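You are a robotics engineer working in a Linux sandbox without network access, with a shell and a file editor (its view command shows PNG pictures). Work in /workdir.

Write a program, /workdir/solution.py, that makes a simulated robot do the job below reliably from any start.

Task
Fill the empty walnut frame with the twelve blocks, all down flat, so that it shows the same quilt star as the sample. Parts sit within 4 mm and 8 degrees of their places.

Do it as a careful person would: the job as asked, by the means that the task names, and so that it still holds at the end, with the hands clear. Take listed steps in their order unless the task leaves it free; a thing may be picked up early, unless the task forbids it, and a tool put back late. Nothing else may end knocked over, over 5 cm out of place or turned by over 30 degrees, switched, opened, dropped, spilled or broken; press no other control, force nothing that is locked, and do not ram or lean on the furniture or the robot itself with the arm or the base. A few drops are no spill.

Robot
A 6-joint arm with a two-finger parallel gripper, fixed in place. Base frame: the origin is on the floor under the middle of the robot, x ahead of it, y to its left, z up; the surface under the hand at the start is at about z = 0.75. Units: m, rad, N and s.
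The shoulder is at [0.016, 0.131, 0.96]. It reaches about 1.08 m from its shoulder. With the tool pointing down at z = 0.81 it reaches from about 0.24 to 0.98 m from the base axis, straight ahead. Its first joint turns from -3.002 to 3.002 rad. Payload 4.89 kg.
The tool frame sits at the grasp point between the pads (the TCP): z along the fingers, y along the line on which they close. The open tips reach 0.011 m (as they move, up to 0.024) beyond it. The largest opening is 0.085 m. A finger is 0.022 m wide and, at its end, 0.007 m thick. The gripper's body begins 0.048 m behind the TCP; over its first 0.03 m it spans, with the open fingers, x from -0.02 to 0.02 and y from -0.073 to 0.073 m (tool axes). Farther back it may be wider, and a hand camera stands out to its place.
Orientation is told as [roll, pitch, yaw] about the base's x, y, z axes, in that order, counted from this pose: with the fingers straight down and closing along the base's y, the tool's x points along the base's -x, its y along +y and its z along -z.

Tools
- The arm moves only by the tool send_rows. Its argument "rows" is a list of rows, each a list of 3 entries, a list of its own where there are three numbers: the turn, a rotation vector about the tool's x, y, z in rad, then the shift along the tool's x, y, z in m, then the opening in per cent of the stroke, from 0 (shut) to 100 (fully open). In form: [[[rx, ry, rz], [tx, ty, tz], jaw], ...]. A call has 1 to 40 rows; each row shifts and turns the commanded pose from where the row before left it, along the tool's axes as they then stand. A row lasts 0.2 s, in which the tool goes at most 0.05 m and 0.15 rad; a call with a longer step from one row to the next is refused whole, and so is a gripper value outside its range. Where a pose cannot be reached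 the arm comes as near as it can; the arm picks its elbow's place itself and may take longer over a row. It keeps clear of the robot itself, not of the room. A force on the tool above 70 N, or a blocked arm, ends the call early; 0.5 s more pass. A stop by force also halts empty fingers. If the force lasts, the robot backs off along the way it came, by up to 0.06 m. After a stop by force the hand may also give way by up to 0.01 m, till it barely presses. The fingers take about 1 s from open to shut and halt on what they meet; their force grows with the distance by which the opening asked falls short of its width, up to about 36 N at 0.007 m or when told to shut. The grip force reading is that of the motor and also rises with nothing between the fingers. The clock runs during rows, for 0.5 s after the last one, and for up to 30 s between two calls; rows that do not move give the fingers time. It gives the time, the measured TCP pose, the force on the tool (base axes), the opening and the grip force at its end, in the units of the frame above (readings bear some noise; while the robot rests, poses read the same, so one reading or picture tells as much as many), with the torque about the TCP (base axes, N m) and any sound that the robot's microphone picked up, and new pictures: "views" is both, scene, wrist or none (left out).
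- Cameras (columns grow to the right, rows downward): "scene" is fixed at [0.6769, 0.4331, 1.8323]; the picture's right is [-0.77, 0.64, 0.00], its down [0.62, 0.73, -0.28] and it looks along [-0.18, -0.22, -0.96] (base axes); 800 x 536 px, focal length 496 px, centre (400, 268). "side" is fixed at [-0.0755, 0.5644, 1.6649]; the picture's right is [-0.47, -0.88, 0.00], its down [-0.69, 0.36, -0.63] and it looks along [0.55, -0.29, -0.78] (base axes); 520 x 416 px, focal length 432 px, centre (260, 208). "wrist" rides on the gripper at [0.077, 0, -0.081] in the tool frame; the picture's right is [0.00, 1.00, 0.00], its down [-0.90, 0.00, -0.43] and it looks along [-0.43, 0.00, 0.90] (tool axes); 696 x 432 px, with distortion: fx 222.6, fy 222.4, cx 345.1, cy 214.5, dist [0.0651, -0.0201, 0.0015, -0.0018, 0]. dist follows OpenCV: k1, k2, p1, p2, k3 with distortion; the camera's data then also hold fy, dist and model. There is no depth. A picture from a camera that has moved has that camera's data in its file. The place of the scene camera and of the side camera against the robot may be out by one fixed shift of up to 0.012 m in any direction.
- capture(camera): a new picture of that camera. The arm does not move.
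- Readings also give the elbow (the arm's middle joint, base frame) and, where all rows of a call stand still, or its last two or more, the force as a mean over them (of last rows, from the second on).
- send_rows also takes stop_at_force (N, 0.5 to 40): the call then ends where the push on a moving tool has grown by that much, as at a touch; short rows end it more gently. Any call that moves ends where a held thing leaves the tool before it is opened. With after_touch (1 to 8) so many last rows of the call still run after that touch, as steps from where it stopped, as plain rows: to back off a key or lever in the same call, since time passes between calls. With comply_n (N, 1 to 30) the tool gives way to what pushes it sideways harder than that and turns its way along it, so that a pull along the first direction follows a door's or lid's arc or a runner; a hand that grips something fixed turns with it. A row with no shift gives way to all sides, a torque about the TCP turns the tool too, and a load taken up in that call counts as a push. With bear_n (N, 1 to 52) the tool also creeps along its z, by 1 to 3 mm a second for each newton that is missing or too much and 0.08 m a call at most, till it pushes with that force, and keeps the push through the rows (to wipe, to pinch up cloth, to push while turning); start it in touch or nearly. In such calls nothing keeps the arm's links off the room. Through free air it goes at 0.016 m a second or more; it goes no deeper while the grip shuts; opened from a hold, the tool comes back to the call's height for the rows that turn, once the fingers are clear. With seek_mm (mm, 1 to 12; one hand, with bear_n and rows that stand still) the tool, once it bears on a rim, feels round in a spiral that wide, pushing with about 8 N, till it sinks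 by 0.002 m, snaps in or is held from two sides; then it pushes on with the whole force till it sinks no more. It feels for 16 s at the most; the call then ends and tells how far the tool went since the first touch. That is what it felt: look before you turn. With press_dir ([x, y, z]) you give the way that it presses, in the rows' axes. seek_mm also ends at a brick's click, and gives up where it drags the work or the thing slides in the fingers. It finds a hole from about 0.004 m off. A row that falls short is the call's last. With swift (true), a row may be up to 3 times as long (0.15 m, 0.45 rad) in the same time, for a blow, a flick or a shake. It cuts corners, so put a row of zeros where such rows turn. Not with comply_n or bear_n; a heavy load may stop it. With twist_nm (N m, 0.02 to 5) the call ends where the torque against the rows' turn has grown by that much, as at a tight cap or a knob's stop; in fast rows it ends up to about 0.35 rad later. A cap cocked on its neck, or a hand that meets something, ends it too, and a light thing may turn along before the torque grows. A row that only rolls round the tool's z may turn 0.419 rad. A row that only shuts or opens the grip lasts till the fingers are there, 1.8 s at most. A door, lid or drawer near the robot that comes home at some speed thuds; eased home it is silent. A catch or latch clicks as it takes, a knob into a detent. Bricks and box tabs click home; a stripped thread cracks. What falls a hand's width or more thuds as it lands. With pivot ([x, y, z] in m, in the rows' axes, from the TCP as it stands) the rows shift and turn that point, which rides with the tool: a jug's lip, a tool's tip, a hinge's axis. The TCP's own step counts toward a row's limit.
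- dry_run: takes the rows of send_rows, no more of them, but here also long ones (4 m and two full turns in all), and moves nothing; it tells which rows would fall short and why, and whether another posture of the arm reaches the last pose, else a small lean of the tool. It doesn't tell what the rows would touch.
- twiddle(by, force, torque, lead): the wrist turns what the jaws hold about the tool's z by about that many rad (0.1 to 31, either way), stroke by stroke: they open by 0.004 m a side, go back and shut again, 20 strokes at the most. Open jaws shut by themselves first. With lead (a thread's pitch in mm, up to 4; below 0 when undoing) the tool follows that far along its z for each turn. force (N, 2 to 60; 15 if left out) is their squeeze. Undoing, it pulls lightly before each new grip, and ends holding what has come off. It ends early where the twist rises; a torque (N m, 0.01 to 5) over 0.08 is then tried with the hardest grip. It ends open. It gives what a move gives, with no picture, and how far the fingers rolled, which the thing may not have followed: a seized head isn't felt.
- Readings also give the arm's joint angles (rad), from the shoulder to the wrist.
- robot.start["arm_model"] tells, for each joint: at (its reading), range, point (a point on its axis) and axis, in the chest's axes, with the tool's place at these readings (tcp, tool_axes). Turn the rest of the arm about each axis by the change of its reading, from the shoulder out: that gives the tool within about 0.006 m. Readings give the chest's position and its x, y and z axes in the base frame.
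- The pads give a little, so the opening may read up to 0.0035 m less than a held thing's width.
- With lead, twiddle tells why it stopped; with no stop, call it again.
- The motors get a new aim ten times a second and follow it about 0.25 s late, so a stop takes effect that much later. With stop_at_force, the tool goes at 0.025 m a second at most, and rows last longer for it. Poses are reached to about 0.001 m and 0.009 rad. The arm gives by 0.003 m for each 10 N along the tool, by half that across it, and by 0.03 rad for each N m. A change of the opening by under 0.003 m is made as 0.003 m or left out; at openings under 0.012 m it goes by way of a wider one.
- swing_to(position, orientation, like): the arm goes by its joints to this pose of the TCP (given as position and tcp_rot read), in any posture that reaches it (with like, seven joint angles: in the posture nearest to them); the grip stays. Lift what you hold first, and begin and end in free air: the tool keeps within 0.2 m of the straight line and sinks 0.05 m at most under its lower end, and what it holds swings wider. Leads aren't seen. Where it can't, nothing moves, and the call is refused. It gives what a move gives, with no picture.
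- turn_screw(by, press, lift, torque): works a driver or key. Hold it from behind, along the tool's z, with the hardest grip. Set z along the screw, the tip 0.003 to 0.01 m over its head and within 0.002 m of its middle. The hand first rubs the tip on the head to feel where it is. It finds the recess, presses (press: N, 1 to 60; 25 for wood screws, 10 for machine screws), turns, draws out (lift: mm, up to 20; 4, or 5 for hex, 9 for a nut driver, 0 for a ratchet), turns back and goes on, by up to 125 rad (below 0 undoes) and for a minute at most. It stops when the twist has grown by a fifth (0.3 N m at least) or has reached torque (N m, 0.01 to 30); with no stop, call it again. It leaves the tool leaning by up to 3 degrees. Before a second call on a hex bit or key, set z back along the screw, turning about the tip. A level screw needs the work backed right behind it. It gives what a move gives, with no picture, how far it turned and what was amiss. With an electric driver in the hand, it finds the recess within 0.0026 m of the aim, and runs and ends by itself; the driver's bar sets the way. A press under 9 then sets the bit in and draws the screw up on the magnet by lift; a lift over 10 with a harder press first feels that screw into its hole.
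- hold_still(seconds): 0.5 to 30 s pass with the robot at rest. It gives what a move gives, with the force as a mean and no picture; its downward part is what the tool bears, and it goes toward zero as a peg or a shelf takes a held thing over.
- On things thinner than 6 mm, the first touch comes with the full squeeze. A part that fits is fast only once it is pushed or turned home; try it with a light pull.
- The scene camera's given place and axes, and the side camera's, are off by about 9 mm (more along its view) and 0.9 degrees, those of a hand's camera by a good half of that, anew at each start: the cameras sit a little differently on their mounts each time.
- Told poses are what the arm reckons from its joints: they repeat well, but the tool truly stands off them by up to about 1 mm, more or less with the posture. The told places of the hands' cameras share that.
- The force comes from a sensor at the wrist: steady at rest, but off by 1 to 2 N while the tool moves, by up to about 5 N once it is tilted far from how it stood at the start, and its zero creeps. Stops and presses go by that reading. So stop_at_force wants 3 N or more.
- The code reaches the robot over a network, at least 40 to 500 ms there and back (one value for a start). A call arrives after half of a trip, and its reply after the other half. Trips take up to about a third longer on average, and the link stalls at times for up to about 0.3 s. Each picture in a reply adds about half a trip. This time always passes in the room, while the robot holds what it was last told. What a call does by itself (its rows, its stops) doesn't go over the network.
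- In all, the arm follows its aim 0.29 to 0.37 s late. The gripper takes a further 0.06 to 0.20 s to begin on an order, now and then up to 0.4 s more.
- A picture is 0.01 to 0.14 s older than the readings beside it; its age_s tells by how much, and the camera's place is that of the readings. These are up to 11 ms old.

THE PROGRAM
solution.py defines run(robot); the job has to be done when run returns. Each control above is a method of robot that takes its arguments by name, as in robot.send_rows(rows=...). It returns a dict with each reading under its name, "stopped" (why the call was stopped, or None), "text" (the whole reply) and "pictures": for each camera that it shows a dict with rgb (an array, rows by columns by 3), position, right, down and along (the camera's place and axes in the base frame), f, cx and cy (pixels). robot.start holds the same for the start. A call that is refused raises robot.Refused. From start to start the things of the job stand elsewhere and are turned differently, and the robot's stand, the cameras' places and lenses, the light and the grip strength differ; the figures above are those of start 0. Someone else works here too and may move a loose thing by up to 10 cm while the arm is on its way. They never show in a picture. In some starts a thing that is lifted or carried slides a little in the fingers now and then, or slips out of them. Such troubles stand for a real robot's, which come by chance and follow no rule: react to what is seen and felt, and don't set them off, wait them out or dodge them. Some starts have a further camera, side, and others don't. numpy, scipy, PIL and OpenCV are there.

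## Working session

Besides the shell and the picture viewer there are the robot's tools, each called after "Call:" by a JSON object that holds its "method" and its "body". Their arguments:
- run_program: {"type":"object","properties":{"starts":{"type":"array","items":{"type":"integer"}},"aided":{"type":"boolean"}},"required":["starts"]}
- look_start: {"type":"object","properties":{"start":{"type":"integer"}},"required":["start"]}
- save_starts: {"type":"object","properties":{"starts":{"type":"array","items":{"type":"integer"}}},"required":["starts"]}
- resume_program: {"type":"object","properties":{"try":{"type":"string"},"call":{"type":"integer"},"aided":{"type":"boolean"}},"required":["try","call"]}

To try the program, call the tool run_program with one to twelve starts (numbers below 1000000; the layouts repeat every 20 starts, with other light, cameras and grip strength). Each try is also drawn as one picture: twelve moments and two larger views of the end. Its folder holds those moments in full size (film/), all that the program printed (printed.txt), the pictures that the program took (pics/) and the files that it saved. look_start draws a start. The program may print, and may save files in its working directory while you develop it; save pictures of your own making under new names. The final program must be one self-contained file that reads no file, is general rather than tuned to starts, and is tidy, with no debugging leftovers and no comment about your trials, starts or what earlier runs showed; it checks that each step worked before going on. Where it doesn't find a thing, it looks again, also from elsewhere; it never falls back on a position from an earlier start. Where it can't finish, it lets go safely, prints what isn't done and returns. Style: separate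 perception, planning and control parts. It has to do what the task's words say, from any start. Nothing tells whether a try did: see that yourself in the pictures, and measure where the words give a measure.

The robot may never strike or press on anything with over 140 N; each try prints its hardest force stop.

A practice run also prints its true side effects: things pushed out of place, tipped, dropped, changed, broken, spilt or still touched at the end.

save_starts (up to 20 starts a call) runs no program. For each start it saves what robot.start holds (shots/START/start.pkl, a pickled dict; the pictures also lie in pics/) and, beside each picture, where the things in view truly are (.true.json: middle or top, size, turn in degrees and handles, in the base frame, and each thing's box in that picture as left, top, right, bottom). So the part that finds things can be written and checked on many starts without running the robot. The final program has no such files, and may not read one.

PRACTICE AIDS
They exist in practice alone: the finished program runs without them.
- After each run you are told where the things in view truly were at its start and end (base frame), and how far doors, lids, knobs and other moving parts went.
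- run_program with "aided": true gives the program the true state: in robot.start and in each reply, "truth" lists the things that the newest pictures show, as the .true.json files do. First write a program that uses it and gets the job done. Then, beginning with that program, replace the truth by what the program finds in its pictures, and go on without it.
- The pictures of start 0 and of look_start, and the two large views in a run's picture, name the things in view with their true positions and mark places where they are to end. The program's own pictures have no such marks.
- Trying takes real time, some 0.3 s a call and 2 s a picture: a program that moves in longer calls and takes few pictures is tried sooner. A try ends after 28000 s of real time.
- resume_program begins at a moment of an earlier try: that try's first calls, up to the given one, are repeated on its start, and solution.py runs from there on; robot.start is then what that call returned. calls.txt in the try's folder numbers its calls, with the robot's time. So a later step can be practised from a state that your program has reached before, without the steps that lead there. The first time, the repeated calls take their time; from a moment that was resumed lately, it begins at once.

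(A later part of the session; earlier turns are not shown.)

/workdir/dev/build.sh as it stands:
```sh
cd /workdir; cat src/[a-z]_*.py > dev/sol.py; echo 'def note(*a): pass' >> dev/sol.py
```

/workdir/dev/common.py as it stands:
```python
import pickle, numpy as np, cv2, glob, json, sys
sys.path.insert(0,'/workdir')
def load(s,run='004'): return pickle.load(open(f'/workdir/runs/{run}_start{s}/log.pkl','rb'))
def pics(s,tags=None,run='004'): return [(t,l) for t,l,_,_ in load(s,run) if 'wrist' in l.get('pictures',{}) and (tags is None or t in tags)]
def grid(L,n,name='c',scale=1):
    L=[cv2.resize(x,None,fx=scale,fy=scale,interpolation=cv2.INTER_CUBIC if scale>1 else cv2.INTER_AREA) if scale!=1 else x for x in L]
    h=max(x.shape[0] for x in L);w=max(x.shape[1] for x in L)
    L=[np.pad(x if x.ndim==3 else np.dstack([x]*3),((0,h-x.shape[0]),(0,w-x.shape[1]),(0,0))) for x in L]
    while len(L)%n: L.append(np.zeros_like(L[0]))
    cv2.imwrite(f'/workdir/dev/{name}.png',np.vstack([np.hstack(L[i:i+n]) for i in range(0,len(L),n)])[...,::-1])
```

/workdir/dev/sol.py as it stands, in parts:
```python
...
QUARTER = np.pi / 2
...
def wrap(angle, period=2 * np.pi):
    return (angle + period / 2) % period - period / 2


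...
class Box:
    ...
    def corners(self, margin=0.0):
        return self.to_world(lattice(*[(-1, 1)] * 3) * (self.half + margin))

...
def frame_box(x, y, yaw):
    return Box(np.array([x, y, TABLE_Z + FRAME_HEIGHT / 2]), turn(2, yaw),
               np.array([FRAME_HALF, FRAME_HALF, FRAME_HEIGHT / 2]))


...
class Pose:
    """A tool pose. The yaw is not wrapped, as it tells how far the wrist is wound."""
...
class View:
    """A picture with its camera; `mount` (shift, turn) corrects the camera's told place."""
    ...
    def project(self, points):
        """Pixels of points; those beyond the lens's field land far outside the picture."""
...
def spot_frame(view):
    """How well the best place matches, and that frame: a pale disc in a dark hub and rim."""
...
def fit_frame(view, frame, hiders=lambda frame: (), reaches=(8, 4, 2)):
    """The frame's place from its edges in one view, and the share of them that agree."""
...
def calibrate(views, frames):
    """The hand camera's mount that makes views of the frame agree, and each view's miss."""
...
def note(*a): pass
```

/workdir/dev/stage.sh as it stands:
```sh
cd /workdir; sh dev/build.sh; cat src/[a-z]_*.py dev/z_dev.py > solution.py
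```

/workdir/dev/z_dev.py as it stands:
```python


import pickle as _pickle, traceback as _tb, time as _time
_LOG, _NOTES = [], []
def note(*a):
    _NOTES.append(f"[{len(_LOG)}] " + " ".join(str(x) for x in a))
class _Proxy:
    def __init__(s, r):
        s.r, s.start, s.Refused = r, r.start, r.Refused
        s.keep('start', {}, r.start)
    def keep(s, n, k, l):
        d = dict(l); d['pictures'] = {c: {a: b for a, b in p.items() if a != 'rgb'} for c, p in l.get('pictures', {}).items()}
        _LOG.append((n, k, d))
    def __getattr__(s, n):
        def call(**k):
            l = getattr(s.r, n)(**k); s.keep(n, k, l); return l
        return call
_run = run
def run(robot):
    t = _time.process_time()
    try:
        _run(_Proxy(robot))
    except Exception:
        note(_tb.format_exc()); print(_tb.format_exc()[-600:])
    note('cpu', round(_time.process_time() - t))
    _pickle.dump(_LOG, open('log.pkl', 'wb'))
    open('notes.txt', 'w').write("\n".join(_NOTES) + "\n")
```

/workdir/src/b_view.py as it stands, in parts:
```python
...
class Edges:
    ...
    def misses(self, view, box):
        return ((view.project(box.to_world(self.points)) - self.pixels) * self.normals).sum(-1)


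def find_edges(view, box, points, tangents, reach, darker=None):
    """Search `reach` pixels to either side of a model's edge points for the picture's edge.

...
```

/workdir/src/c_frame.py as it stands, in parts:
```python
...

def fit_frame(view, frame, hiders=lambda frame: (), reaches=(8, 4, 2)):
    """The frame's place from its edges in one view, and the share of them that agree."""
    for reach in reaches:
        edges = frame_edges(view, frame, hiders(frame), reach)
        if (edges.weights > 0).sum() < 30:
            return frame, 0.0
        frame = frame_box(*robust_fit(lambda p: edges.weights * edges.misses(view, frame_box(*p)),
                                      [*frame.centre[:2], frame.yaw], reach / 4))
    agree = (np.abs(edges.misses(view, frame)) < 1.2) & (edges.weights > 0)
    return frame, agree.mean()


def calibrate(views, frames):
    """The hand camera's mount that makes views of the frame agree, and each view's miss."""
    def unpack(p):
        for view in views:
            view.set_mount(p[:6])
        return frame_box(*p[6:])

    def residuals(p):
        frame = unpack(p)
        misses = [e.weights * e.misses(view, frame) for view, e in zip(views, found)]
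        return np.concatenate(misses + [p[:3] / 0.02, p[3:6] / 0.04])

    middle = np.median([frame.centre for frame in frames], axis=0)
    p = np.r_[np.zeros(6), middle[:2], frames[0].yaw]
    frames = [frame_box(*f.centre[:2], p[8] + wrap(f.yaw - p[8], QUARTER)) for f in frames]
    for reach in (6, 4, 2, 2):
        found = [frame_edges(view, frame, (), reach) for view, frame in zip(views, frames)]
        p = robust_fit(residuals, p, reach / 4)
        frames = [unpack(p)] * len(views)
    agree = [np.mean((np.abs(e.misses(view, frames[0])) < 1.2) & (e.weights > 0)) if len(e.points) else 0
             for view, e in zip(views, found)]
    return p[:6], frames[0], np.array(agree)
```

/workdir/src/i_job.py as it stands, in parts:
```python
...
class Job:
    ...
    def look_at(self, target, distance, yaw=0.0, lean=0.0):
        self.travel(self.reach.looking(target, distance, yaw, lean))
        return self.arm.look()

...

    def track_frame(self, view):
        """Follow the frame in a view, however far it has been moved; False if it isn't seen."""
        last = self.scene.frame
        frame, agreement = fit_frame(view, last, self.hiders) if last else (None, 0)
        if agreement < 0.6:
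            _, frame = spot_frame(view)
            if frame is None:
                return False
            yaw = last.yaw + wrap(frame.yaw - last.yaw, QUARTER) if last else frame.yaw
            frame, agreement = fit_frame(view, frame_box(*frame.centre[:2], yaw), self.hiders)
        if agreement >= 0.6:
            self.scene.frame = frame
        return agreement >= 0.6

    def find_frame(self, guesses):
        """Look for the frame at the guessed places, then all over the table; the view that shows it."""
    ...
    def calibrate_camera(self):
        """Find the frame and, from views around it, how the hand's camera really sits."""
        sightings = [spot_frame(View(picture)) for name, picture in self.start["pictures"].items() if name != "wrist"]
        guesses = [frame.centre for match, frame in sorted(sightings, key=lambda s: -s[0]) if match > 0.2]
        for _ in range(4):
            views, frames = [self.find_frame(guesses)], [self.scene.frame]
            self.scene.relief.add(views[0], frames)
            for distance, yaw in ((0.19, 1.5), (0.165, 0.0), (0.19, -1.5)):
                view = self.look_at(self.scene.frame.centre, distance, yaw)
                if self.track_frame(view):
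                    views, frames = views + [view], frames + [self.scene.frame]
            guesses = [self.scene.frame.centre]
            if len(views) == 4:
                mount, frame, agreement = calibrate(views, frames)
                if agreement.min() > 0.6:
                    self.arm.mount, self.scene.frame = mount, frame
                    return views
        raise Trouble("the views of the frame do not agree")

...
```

Call:
{"method": "run_program", "body": {"starts": [0], "aided": true}}

```text
start 0: the program ran to its end; ended at 88 s after 33 calls; force stops 0; side effects: none; picture: runs/005_start0/film.png
truly, at the start (base frame, m): walnut frame middle [0.58, 0.23, 0.76], turned -90.0 degrees; corner block middle [0.635, 0.356, 0.761], turned -146.0 degrees; star point block middle [0.509, 0.525, 0.761], turned -12.0 degrees; star point block middle [0.66, -0.156, 0.761], turned -122.0 degrees; corner block middle [0.545, 0.372, 0.761], turned 19.0 degrees; star point block middle [0.558, 0.037, 0.761], turned -116.0 degrees; star point block middle [0.556, -0.097, 0.761], turned 126.0 degrees; corner block middle [0.55, -0.201, 0.761], turned -176.0 degrees; star point block middle [0.461, 0.095, 0.761], turned 174.0 degrees; star point block middle [0.44, 0.491, 0.761], turned -69.0 degrees; corner block middle [0.478, 0.387, 0.761], turned 57.0 degrees; star point block middle [0.592, 0.46, 0.761], turned 129.0 degrees; star point block middle [0.486, -0.147, 0.761], turned 147.0 degrees
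truly, at the end (base frame, m): walnut frame middle [0.58, 0.23, 0.76], turned -90.0 degrees; corner block middle [0.635, 0.356, 0.761], turned -146.0 degrees; star point block middle [0.509, 0.525, 0.761], turned -12.0 degrees; star point block middle [0.66, -0.156, 0.761], turned -122.0 degrees; corner block middle [0.545, 0.372, 0.761], turned 19.0 degrees; star point block middle [0.558, 0.037, 0.761], turned -116.0 degrees; star point block middle [0.556, -0.097, 0.761], turned 126.0 degrees; corner block middle [0.55, -0.201, 0.761], turned -176.0 degrees; star point block middle [0.461, 0.095, 0.761], turned 174.0 degrees; star point block middle [0.44, 0.491, 0.761], turned -69.0 degrees; corner block middle [0.478, 0.387, 0.761], turned 57.0 degrees; star point block middle [0.592, 0.46, 0.761], turned 129.0 degrees; star point block middle [0.486, -0.147, 0.761], turned 147.0 degrees; badge back middle [0.72, 0.24, 0.753], turned -90.0 degrees; plain card middle [0.75, 0.13, 0.75], turned -90.0 degrees; badge front middle [0.72, 0.32, 0.754], turned -90.0 degrees
Not done: the views of the frame do not agree.
```

```bash
cd /workdir/dev; cat > rp.py <<'E'
from common import *
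import os; os.system('sh /workdir/dev/build.sh')
from sol import *
import sol,time
def runlog(name):
    d=glob.glob(f'/workdir/runs/{name}*')[0] if '_' not in name else f'/workdir/runs/{name}'
    L=pickle.load(open(d+'/log.pkl','rb'))
    files={c:sorted(glob.glob(f'{d}/pics/*_{c}.png'),key=lambda f:int(os.path.basename(f).split('_')[0])) for c in('wrist','scene','side')}
    for n,k,l in L:
        for c,p in l['pictures'].items(): p['file']=files[c].pop(0)
    return L
def rgb(l):
    for p in l['pictures'].values():
        if 'rgb' not in p: p['rgb']=cv2.imread(p['file'])[...,::-1].copy()
    return l
def mk(l,mount=np.zeros(6)):
    rgb(l); r=l['tcp_rot']; return View(l['pictures']['wrist'],Pose(np.array(l['position']),r[2],r[1],r[0]),l['gripper_width'],mount)
def shots(L): return [(i,l) for i,(n,k,l) in enumerate(L) if 'wrist' in l['pictures']]
def draw(v,boxes,col=(0,255,0),scale=1):
    im=cv2.resize(v.rgb,None,fx=scale,fy=scale,interpolation=cv2.INTER_CUBIC) if scale!=1 else v.rgb.copy()
    for b in boxes:
        c=b.corners()
        for i in range(8):
            for j in (1,2,4):
                if not i&j:
                    p=(v.project(np.linspace(c[i],c[i|j],8))+.5)*scale-.5
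                    cv2.polylines(im,[(np.clip(p,-3000,3000)*8).astype(np.int32)],False,col,1,cv2.LINE_AA,3)
    return im
class Replay:
    class Refused(Exception): pass
    def __init__(s,L,stop=None): s.L=L; s.i=0; s.start=rgb(L[0][2]); s.stop=stop or len(L)-1
    def __getattr__(s,n):
        def call(**k):
            if s.i>=s.stop: raise StopIteration
            s.i+=1; return rgb(s.L[s.i][2])
        return call
E
cat > t1.py <<'E'
from rp import *
L=runlog('005_start0'); S=shots(L)
out=[];V=[];F=[]
for i,l in S[1:5]:
    v=mk(l); m,f=spot_frame(v); g,a=fit_frame(v,f); print(i,l['position'],l['tcp_rot'],round(m,2),g.centre,a); out.append(draw(v,[g]));V.append(v);F.append(g)
print(calibrate(V,F))
grid(out,2)
E
python3 t1.py
```

```text
3 [0.5934, 0.2323, 0.9925] [0.0, -0.002, 0.0] 0.53 [0.57942908 0.22866376 0.76      ] 0.9444444444444444
5 [0.5817, 0.2679, 0.865] [0.005, 0.002, 1.501] 0.5 [0.58029838 0.22863265 0.76      ] 0.45985401459854014
7 [0.6236, 0.2293, 0.8415] [0.003, -0.002, -0.003] 0.46 [0.58068217 0.22948057 0.76      ] 0.4205607476635514
9 [0.5825, 0.189, 0.865] [0.006, -0.002, -1.497] 0.52 [0.58052251 0.22993063 0.76      ] 0.4632352941176471
(array([-0.00129888, -0.00013895,  0.00369669,  0.00194199,  0.01003281,
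       -0.01834361]), Box(centre=array([0.58026206, 0.22913922, 0.76      ]), axes=array([[ 0.99982344, -0.01879092,  0.        ],
       [ 0.01879092,  0.99982344,  0.        ],
       [ 0.        ,  0.        ,  1.        ]]), half=array([0.082, 0.082, 0.01 ])), array([1., 1., 1., 1.]))
```

View /workdir/dev/c.png

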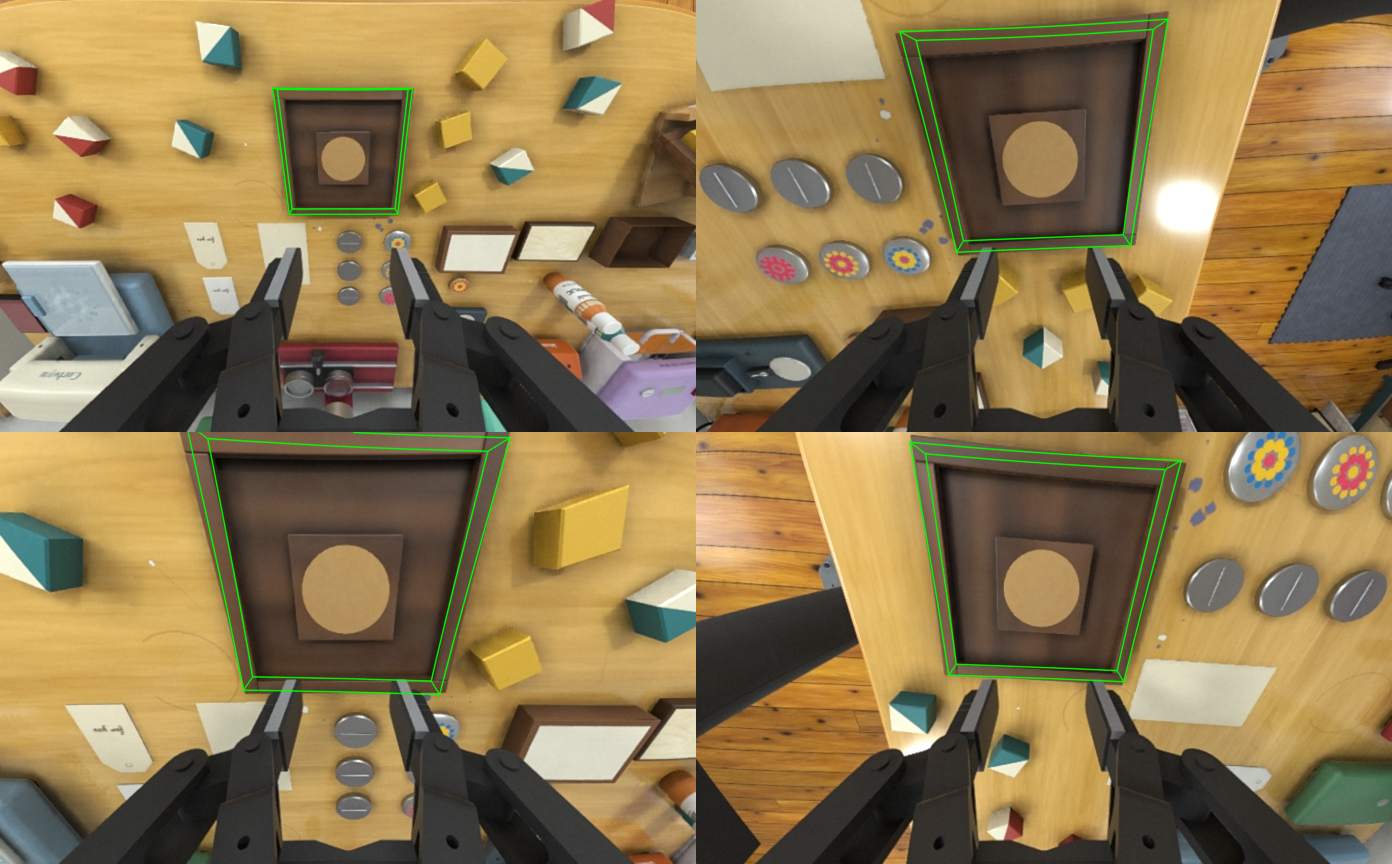

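```bash
cd /workdir; python3 - <<'E'
s=open('src/i_job.py').read()
s=s.replace('''    def track_frame(self, view):
        """Follow the frame in a view, however far it has been moved; False if it isn't seen."""
        last = self.scene.frame
        frame, agreement = fit_frame(view, last, self.hiders) if last else (None, 0)
        if agreement < 0.6:
            _, frame = spot_frame(view)
            if frame is None:
                return False
            yaw = last.yaw + wrap(frame.yaw - last.yaw, QUARTER) if last else frame.yaw
            frame, agreement = fit_frame(view, frame_box(*frame.centre[:2], yaw), self.hiders)
        if agreement >= 0.6:
            self.scene.frame = frame
        return agreement >= 0.6
''','''    def track_frame(self, view):
        """Follow the frame in a view, however far it has been moved; False if it isn't seen."""
        last, slack = self.scene.frame, 1.2 if self.arm.mount.any() else 4.0
        frame, agreement = fit_frame(view, last, self.hiders, slack) if last else (None, 0)
        if agreement < 0.6:
            _, frame = spot_frame(view)
            if frame is None:
                return False
            yaw = last.yaw + wrap(frame.yaw - last.yaw, QUARTER) if last else frame.yaw
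            frame, agreement = fit_frame(view, frame_box(*frame.centre[:2], yaw), self.hiders, slack)
        note("track", round(agreement, 2))
        if agreement >= 0.6:
            self.scene.frame = frame
        return agreement >= 0.6
''')
s=s.replace('''            for distance, yaw in ((0.19, 1.5), (0.165, 0.0), (0.19, -1.5)):
                view = self.look_at(self.scene.frame.centre, distance, yaw)
''','''            for aside, distance, yaw in ((0, 0.19, 1.5), (0.055, 0.165, 0), (-0.055, 0.165, 0), (0, 0.19, -1.5)):
                view = self.look_at(self.scene.frame.centre + [0, aside, 0], distance, yaw)
''').replace("if len(views) == 4:","if len(views) == 5:")
open('src/i_job.py','w').write(s)
s=open('src/c_frame.py').read()
s=s.replace('''def fit_frame(view, frame, hiders=lambda frame: (), reaches=(8, 4, 2)):
    """The frame's place from its edges in one view, and the share of them that agree."""
    for reach in reaches:
''','''def fit_frame(view, frame, hiders, slack):
    """The frame's place from its edges in one view, and the share of them within `slack` pixels."""
    for reach in (8, 4, 1.7 * slack):
''').replace('''    agree = (np.abs(edges.misses(view, frame)) < 1.2) & (edges.weights > 0)
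    return frame, agree.mean()''','''    return frame, edges.agreement(view, frame, slack)''')
s=s.replace('''    agree = [np.mean((np.abs(e.misses(view, frames[0])) < 1.2) & (e.weights > 0)) if len(e.points) else 0
             for view, e in zip(views, found)]
    return p[:6], frames[0], np.array(agree)''','''    return p[:6], frames[0], min(edges.agreement(view, frames[0], 1.2) for view, edges in zip(views, found))''')
s=s.replace("and each view's miss","that frame and the worst agreement").replace('''"""The hand camera's mount that makes views of the frame agree, that frame''','''"""The camera mount that makes views of the frame agree, that frame''')
open('src/c_frame.py','w').write(s)
s=open('src/b_view.py').read()
s=s.replace('''- self.pixels) * self.normals).sum(-1)
''','''- self.pixels) * self.normals).sum(-1)

    def agreement(self, view, box, slack):
        return np.sum((np.abs(self.misses(view, box)) < slack) & (self.weights > 0)) / max(len(self.points), 1)
''')
open('src/b_view.py','w').write(s)
s=open('src/i_job.py').read()
s=s.replace("agreement.min() > 0.6","agreement > 0.6")
open('src/i_job.py','w').write(s)
E
sh dev/stage.sh
```

```text
(no output)
```

Call:
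{"method": "run_program", "body": {"starts": [0], "aided": true}}

```text
start 0: the program ran to its end; ended at 655 s after 315 calls; force stops 0; side effects: none; picture: runs/006_start0/film.png
truly, at the start (base frame, m): walnut frame middle [0.58, 0.23, 0.76], turned -90.0 degrees; corner block middle [0.635, 0.356, 0.761], turned -146.0 degrees; star point block middle [0.509, 0.525, 0.761], turned -12.0 degrees; star point block middle [0.66, -0.156, 0.761], turned -122.0 degrees; corner block middle [0.545, 0.372, 0.761], turned 19.0 degrees; star point block middle [0.558, 0.037, 0.761], turned -116.0 degrees; star point block middle [0.556, -0.097, 0.761], turned 126.0 degrees; corner block middle [0.55, -0.201, 0.761], turned -176.0 degrees; star point block middle [0.461, 0.095, 0.761], turned 174.0 degrees; star point block middle [0.44, 0.491, 0.761], turned -69.0 degrees; corner block middle [0.478, 0.387, 0.761], turned 57.0 degrees; star point block middle [0.592, 0.46, 0.761], turned 129.0 degrees; star point block middle [0.486, -0.147, 0.761], turned 147.0 degrees
truly, at the end (base frame, m): walnut frame middle [0.58, 0.23, 0.76], turned -90.0 degrees; corner block middle [0.527, 0.177, 0.773], turned 180.0 degrees; star point block middle [0.562, 0.282, 0.773], turned 0.0 degrees; star point block middle [0.633, 0.213, 0.773], turned 0.0 degrees; corner block middle [0.527, 0.283, 0.773], turned 0.0 degrees; star point block middle [0.599, 0.177, 0.773], turned 180.0 degrees; star point block middle [0.528, 0.247, 0.773], turned -180.0 degrees; corner block middle [0.633, 0.283, 0.773], turned -180.0 degrees; star point block middle [0.527, 0.212, 0.773], turned 90.0 degrees; star point block middle [0.563, 0.177, 0.773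], turned -90.0 degrees; corner block middle [0.633, 0.178, 0.773], turned 0.0 degrees; star point block middle [0.632, 0.248, 0.773], turned -89.0 degrees; star point block middle [0.598, 0.282, 0.773], turned 90.0 degrees; badge back middle [0.72, 0.24, 0.753], turned -90.0 degrees; badge front middle [0.72, 0.32, 0.754], turned -90.0 degrees; badge back middle [0.78, 0.24, 0.753], turned -90.0 degrees
truly, parts that move: roller embosser folder turns from 0 (shut) to 110 (open) degrees: -0 at the start, -0 to -0 on the way, -0 at the end; roller embosser plate slides from 0 (shut) to 250 (open) mm: 0 at the start, 0 to 0 on the way, 0 at the end
```

```bash
cd /workdir; cat runs/006*/notes.txt
```

```text
[4] track 0.89
[6] track 1.0
[8] track 0.88
[10] track 0.9
[12] track 1.0
[20] prepared ['y', 'y', 'y', 'y', 'r', 'r', 'r', 'r', 't', 't', 't', 't'] [-0.001  -0.0002  0.0038  0.0018  0.0036 -0.0009]
[20] plan yellow [0.635 0.355 0.761] (-1.5, -1.5) [-0.98  0.    0.05  0.11]
[31] held [-0.5  0.4  0.1] False
[31] track 1.0
[31] frame [-0.1  0.3  0. ]
[39] in [-0.2 -0.3  3.2] [-0.2, -0.3, 0.4]
[41] floor True [-0.9 -0.7 -0.2] [0.1, 0.5, 0.5]
[44] track 1.0
[44] placed True 1.0
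[44] plan yellow [0.545 0.37  0.761] (-1.5, 1.5) [1.9  0.   0.05 0.11]
[59] held [-1.2 -0.1 -0.3] False
[59] track 1.0
[59] frame [ 0.1 -0.1  0. ]
[67] in [-1.1 -0.   2.8] [-0.3, -0.2, -0.3]
[69] floor True [-0.   0.6  0.3] [-0.1, 0.0, 0.7]
[72] track 0.99
[72] placed True 1.0
[72] plan yellow [0.478 0.384 0.761] (1.5, -1.5) [-0.56  0.    0.05  0.11]
[87] held [-1.   0.5 -0. ] False
[87] track 0.79
[87] frame [-0.2  0.5  0. ]
[90] in [ 0.  -0.5  3.3] [-0.5, 0.2, -0.2]
[92] floor True [-0.5 -0.   0.2] [-0.4, -0.1, 0.7]
[95] track 0.87
[95] placed True 1.0
[95] plan yellow [ 0.55  -0.2    0.761] (1.5, 1.5) [1.61 0.   0.05 0.11]
[108] held [-0.8 -0.2  0. ] False
[108] track 1.0
[108] frame [ 0.1 -0.   0. ]
[116] in [0.3 0.  2.4] [-0.5, 0.0, 0.3]
[118] floor True [-0.1 -0.3  0.3] [-0.5, 0.2, 1.1]
[121] track 0.93
[121] placed True 1.0
[121] plan teal [0.46  0.094 0.761] (-1.5, -0.5) [-0.11  0.    0.05  0.11]
[131] held [-1.   0.5 -0. ] False
[131] track 1.0
[131] frame [0.3 0.1 0. ]
[136] in [0.3 0.1 3.7] [-0.6, 0.2, 0.4]
[138] floor True [-0.7  0.3  0. ] [-0.7, -0.5, 0.2]
[141] track 1.0
[141] placed True 1.0
[141] plan teal [0.557 0.036 0.761] (0.5, -1.5) [1.11 0.   0.05 0.11]
[153] held [-0.9 -0.4 -0. ] False
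[153] track 1.0
[153] frame [ 0.4 -0.1  0. ]
[161] in [0.4 0.3 3.5] [-0.9, 0.4, 0.1]
[163] floor True [-0.2  0.  -0.1] [-0.8, 0.2, 0.5]
[166] track 1.0
[166] placed True 1.0
[166] plan teal [0.592 0.459 0.761] (1.5, 0.5) [-0.88  0.    0.05  0.11]
[176] held [ 0.4 -0.2 -0.2] False
[176] track 0.95
[176] frame [-0.3  0.7  0. ]
[182] in [0.3 0.5 2.3] [-0.2, 0.5, -0.1]
[184] floor True [-0.8 -0.4 -0.1] [0.3, 0.4, 0.6]
[187] track 1.0
[187] placed True 1.0
[187] plan red [ 0.556 -0.098  0.761] (-1.5, 0.5) [0.62 0.   0.05 0.11]
[200] held [-0.6 -0.3 -0.1] False
[200] track 1.0
[200] frame [0.  0.4 0. ]
[208] in [-1.  -0.3  3.3] [-0.6, 0.6, 0.0]
[210] floor True [-0.2  0.2  0.3] [-0.6, 0.9, 0.5]
[213] track 1.0
[213] placed True 1.0
[213] plan red [0.44  0.49  0.761] (-0.5, -1.5) [0.35 0.   0.05 0.21]
[225] held [ 0.2 -0.4 -0.3] False
[225] track 0.91
[225] frame [-0.1 -0.4  0. ]
[230] in [-0.2 -0.3  2.7] [-0.7, 0.7, 0.2]
[232] floor True [-0.1 -0.2  0.4] [-0.1, 0.8, -0.1]
[235] track 0.95
[235] placed True 1.0
[235] plan teal [0.509 0.525 0.761] (-0.5, 1.5) [-0.19  0.    0.05  0.21]
[245] held [ 0.1 -0.9 -0.5] False
[245] track 0.84
[245] frame [ 0.3 -0.2  0. ]
[253] in [-0.6  0.2  2.7] [-0.5, 0.6, -0.2]
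[255] floor True [0.4 0.1 0.5] [-0.7, 1.0, 0.5]
[258] track 0.81
[258] placed True 1.0
[258] plan red [ 0.485 -0.148  0.761] (0.5, 1.5) [0.96 0.   0.05 0.11]
[268] trouble the fingers have not got hold of a red block
[268] plan red [ 0.659 -0.158  0.761] (1.5, -0.5) [-0.57  0.    0.05  0.21]
[277] held [ 0.6  0.1 -0.6] False
[277] track 0.61
[277] frame [-0.7  1.2  0. ]
[285] in [-0.  -0.5  2.9] [-0.4, 0.6, -0.2]
[287] floor True [-0.  -0.6  0.5] [-0.4, 0.6, 0.4]
[290] track 0.8
[290] placed True 1.0
[290] plan red [ 0.485 -0.148  0.761] (0.5, 1.5) [1.   0.   0.05 0.11]
[293] trouble a red block is not where it was
[293] plan red [ 0.542 -0.182  0.761] (0.5, 1.5) [1.   0.   0.05 0.11]
[304] held [-1.5 -0.7  0.1] False
[304] track 1.0
[304] frame [ 0.5 -0.5  0. ]
[309] in [-0.1 -0.6  2.8] [-0.5, 0.8, 0.6]
[311] floor True [0.3 0.7 0.2] [-0.8, 0.9, 0.8]
[314] track 1.0
[314] placed True 1.0
[316] track 1.0
[316] final [1. 1. 1. 1. 1. 1. 1. 1. 1. 1. 1. 1.]
[316] cpu 44
```

View /workdir/runs/006_start0/film.png

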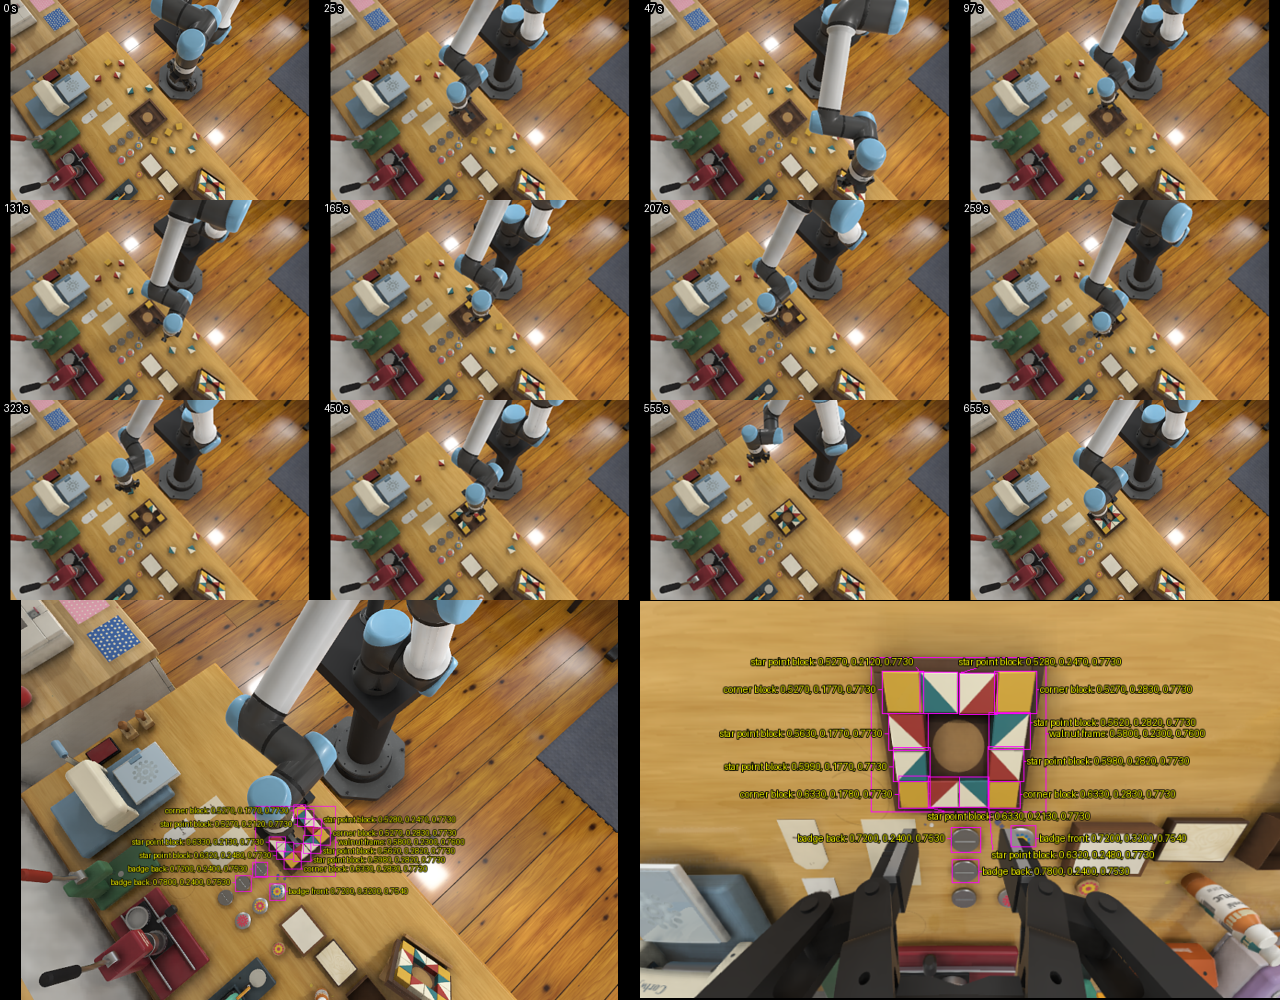

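```bash
cd /workdir/dev; cat > t1.py <<'E'
from rp import *
L=runlog('006_start0')
for i in list(range(44,73))+list(range(258,270)):
    n,k,l=L[i]; r=np.array([np.r_[a,b] for a,b,c in k['rows']]).sum(0)
    b=[t['centre'] for t in l.get('truth',[]) if 'block' in t['name'] and t['centre'][1]<-0.14 and t['centre'][0]<0.6]
    print(i,len(k['rows']),np.degrees(r[:3]).round(1),(r[3:]*1e3).round(1),round(k['rows'][0][2]),'F' if 'stop_at_force' in k else '',l['time'],l['position'],np.degrees(l['tcp_rot']).round(2),l['gripper_width'],(l['stopped'] or '')[:30],b if i>250 else '')
print(L[69][2]['text'][:900])
E
python3 t1.py
```

```text
44 1 [0. 0. 0.] [0. 0. 0.] 56  115.0 [0.5266, 0.1775, 0.8653] [ -0.11   0.11 -90.13] 0.0479  
45 28 [ 1.000e-01 -3.000e-01 -1.992e+02] [-21.4 107.8  11.5] 56  121.7 [0.5449, 0.3699, 0.8542] [  0.     0.4  109.32] 0.0479  
46 1 [0. 0. 0.] [0. 0. 0.] 56  123.0 [0.5449, 0.3699, 0.8543] [  0.     0.29 109.21] 0.0479  
47 1 [ 0.  -0.5  0. ] [-1.  0.  1.] 56  124.7 [0.5443, 0.3704, 0.8532] [ -0.23  -0.4  109.21] 0.0479  
48 1 [0.  0.5 0. ] [ 0. -1.  0.] 56  126.0 [0.5455, 0.3706, 0.8529] [  0.29  -0.11 109.21] 0.0479  
49 1 [0.5 0.  0. ] [ 0.  0. -1.] 56  127.3 [0.5456, 0.3704, 0.8544] [ -0.4    0.11 109.21] 0.0479  
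50 11 [0. 0. 0.] [-1.  1. 51.] 56 F 130.7 [0.544, 0.3722, 0.8035] [ -0.4    0.11 109.21] 0.0479  
51 1 [-0.5  0.   0. ] [2. 0. 0.] 56  131.9 [0.5451, 0.3698, 0.8036] [  0.     0.29 109.21] 0.0479  
52 1 [ 0.  -0.5  0. ] [-1.  0.  0.] 56  133.2 [0.5448, 0.3706, 0.8037] [ -0.17  -0.4  109.21] 0.0479  
53 1 [0.  0.5 0. ] [0. 0. 0.] 56  134.5 [0.545, 0.371, 0.8035] [ 2.9000e-01 -6.0000e-02  1.0915e+02] 0.0479  
54 7 [0. 0. 0.] [ 0.  0. 20.] 56 F 137.0 [0.5455, 0.3713, 0.7834] [ 2.9000e-01 -6.0000e-02  1.0915e+02] 0.0479  
55 1 [0. 0. 0.] [0. 0. 0.] 25  138.9 [0.5453, 0.3713, 0.7835] [  0.     0.29 109.21] 0.0343  
56 5 [0. 0. 0.] [  0.2  -0.  -41. ] 25  140.9 [0.5446, 0.3709, 0.8245] [  0.     0.29 109.21] 0.0343  
57 4 [-0.  -0.3 19.2] [82.3 36.1  0.3] 25  142.8 [0.5277, 0.282, 0.8242] [ 2.900e-01 -6.000e-02  9.001e+01] 0.034  
58 1 [0. 0. 0.] [0. 0. 0.] 25  144.1 [0.5278, 0.2821, 0.8242] [ 2.900e-01 -6.000e-02  9.001e+01] 0.034  
59 1 [0.5 0.  0. ] [4. 0. 0.] 25  146.0 [0.5275, 0.2786, 0.8241] [-0.4  -0.23 90.01] 0.034  
60 1 [-0.5  0.   0. ] [1. 0. 0.] 25  147.2 [0.5275, 0.2771, 0.8241] [ 0.29 -0.11 90.01] 0.034  
61 1 [0.5 0.  0. ] [-1.  0.  0.] 25  148.5 [0.5283, 0.278, 0.8241] [-0.4  -0.23 90.01] 0.034  
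62 10 [0. 0. 0.] [ 0.  1. 18.] 25 F 151.5 [0.527, 0.2781, 0.8058] [-0.4  -0.23 90.01] 0.034  
63 1 [-0.5  0.   0. ] [ 0. -1.  0.] 25  152.9 [0.5275, 0.2781, 0.8058] [ 0.29 -0.11 90.01] 0.034  
64 1 [0.5 0.  0. ] [0. 0. 0.] 25  154.2 [0.527, 0.2782, 0.8058] [-0.4  -0.23 90.01] 0.034  
65 1 [-0.5  0.   0. ] [ 0. -1.  0.] 25  155.4 [0.5291, 0.2786, 0.8058] [ 0.29 -0.23 90.01] 0.034  
66 5 [0. 0. 0.] [1. 1. 8.] 25 F 157.4 [0.5276, 0.2768, 0.798] [ 0.29 -0.11 90.01] 0.034  
67 3 [0. 0. 0.] [-5.  1.  0.] 25 F 159.1 [0.527, 0.2821, 0.7981] [ 0.29 -0.11 90.01] 0.034  
68 6 [0. 0. 0.] [0. 0. 7.] 25 F 161.1 [0.5272, 0.2819, 0.7955] [ 0.29 -0.11 90.01] 0.034 stopped in row 5: the force on 
69 1 [0. 0. 0.] [0. 0. 0.] 56  162.6 [0.5272, 0.2819, 0.7955] [ 0.29 -0.11 90.01] 0.0479  
70 5 [0. 0. 0.] [  0.  -0. -70.] 56  164.6 [0.5272, 0.2821, 0.8653] [ 0.29 -0.11 90.01] 0.0479  
71 1 [0. 0. 0.] [0. 0. 0.] 56  165.9 [0.5272, 0.2822, 0.8652] [ 0.29 -0.11 90.01] 0.0479  
72 1 [0. 0. 0.] [0. 0. 0.] 56  168.3 [0.5272, 0.2822, 0.8652] [ 0.29 -0.11 90.01] 0.0479  
258 1 [0. 0. 0.] [0. 0. 0.] 56  541.1 [0.5623, 0.2818, 0.8667] [ 0.11 -0.11 -0.29] 0.0479  [[0.486, -0.147, 0.761]]
259 14 [  0.1   0.2 -55.2] [ 242.9 -342.7   12.4] 56  544.9 [0.4844, -0.148, 0.854] [ 0.11  0.11 54.77] 0.0479  [[0.486, -0.147, 0.761]]
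260 1 [0. 0. 0.] [0. 0. 0.] 56  546.1 [0.4844, -0.1476, 0.854] [ 0.11  0.11 54.77] 0.0479  [[0.486, -0.147, 0.761]]
261 1 [ 0.   0.  -2.5] [ 0. -1.  0.] 56  547.7 [0.4855, -0.1485, 0.8538] [ 0.11  0.11 57.41] 0.0479  [[0.486, -0.147, 0.761]]
262 1 [0. 0. 0.] [0. 1. 0.] 56  549.0 [0.4846, -0.1478, 0.8539] [ 0.11  0.11 57.41] 0.0479  [[0.486, -0.147, 0.761]]
263 11 [0. 0. 0.] [ 0.  0. 50.] 56 F 552.3 [0.4847, -0.148, 0.8044] [ 0.11  0.11 57.41] 0.0479  [[0.542, -0.181, 0.761]]
264 8 [0. 0. 0.] [ 0.  0. 21.] 56 F 555.1 [0.4849, -0.1485, 0.7836] [ 0.11  0.11 57.41] 0.0479  [[0.542, -0.181, 0.761]]
265 1 [0. 0. 0.] [0. 0. 0.] 25  556.8 [0.4849, -0.1485, 0.7836] [ 0.11  0.11 57.41] 0.0213  [[0.542, -0.181, 0.761]]
266 1 [0. 0. 0.] [0. 0. 0.] 56  558.4 [0.4849, -0.1485, 0.7836] [ 0.11  0.11 57.41] 0.0479  [[0.542, -0.181, 0.761]]
267 4 [ 0.1 -0.1  0.3] [ -0.7   0.3 -70.1] 56  560.2 [0.4847, -0.1471, 0.8541] [ 0.    0.11 56.89] 0.0479  [[0.542, -0.181, 0.761]]
268 1 [0. 0. 0.] [0. 0. 0.] 56  561.8 [0.4848, -0.1471, 0.854] [-0.11  0.11 56.89] 0.0479  [[0.542, -0.181, 0.761]]
269 14 [-0.2 -0.  89.7] [-149.2  -51.1    0.2] 56  565.7 [0.6598, -0.1569, 0.8538] [  0.17   0.11 -32.6 ] 0.0479  [[0.542, -0.181, 0.761]]
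time: 162.6
position: [0.5272, 0.2819, 0.7955]
tcp_rot: [0.005, -0.002, 1.571]
force: [-0.3, 0.1, 0.2]
mean force: [-0.33, 0.01, 0.21]
torque: [-0.01, -0.05, 0.02]
gripper_width: 0.0479
grip_force: 0.0
joint angles: [0.293, 0.447, 0.0, 2.016, 2.459, 1.567, -1.278]
elbow: [0.234, 0.0599, 1.343]
joints allow a turn about the tool's z of: [4.189, -1.745]
chest position: [0.0001, 0.0001, 0.96]
chest axes: [[1.0, 0.0, 0.0], [0.0, 1.0, 0.0], [0.0, 0.0, 1.0]]
```

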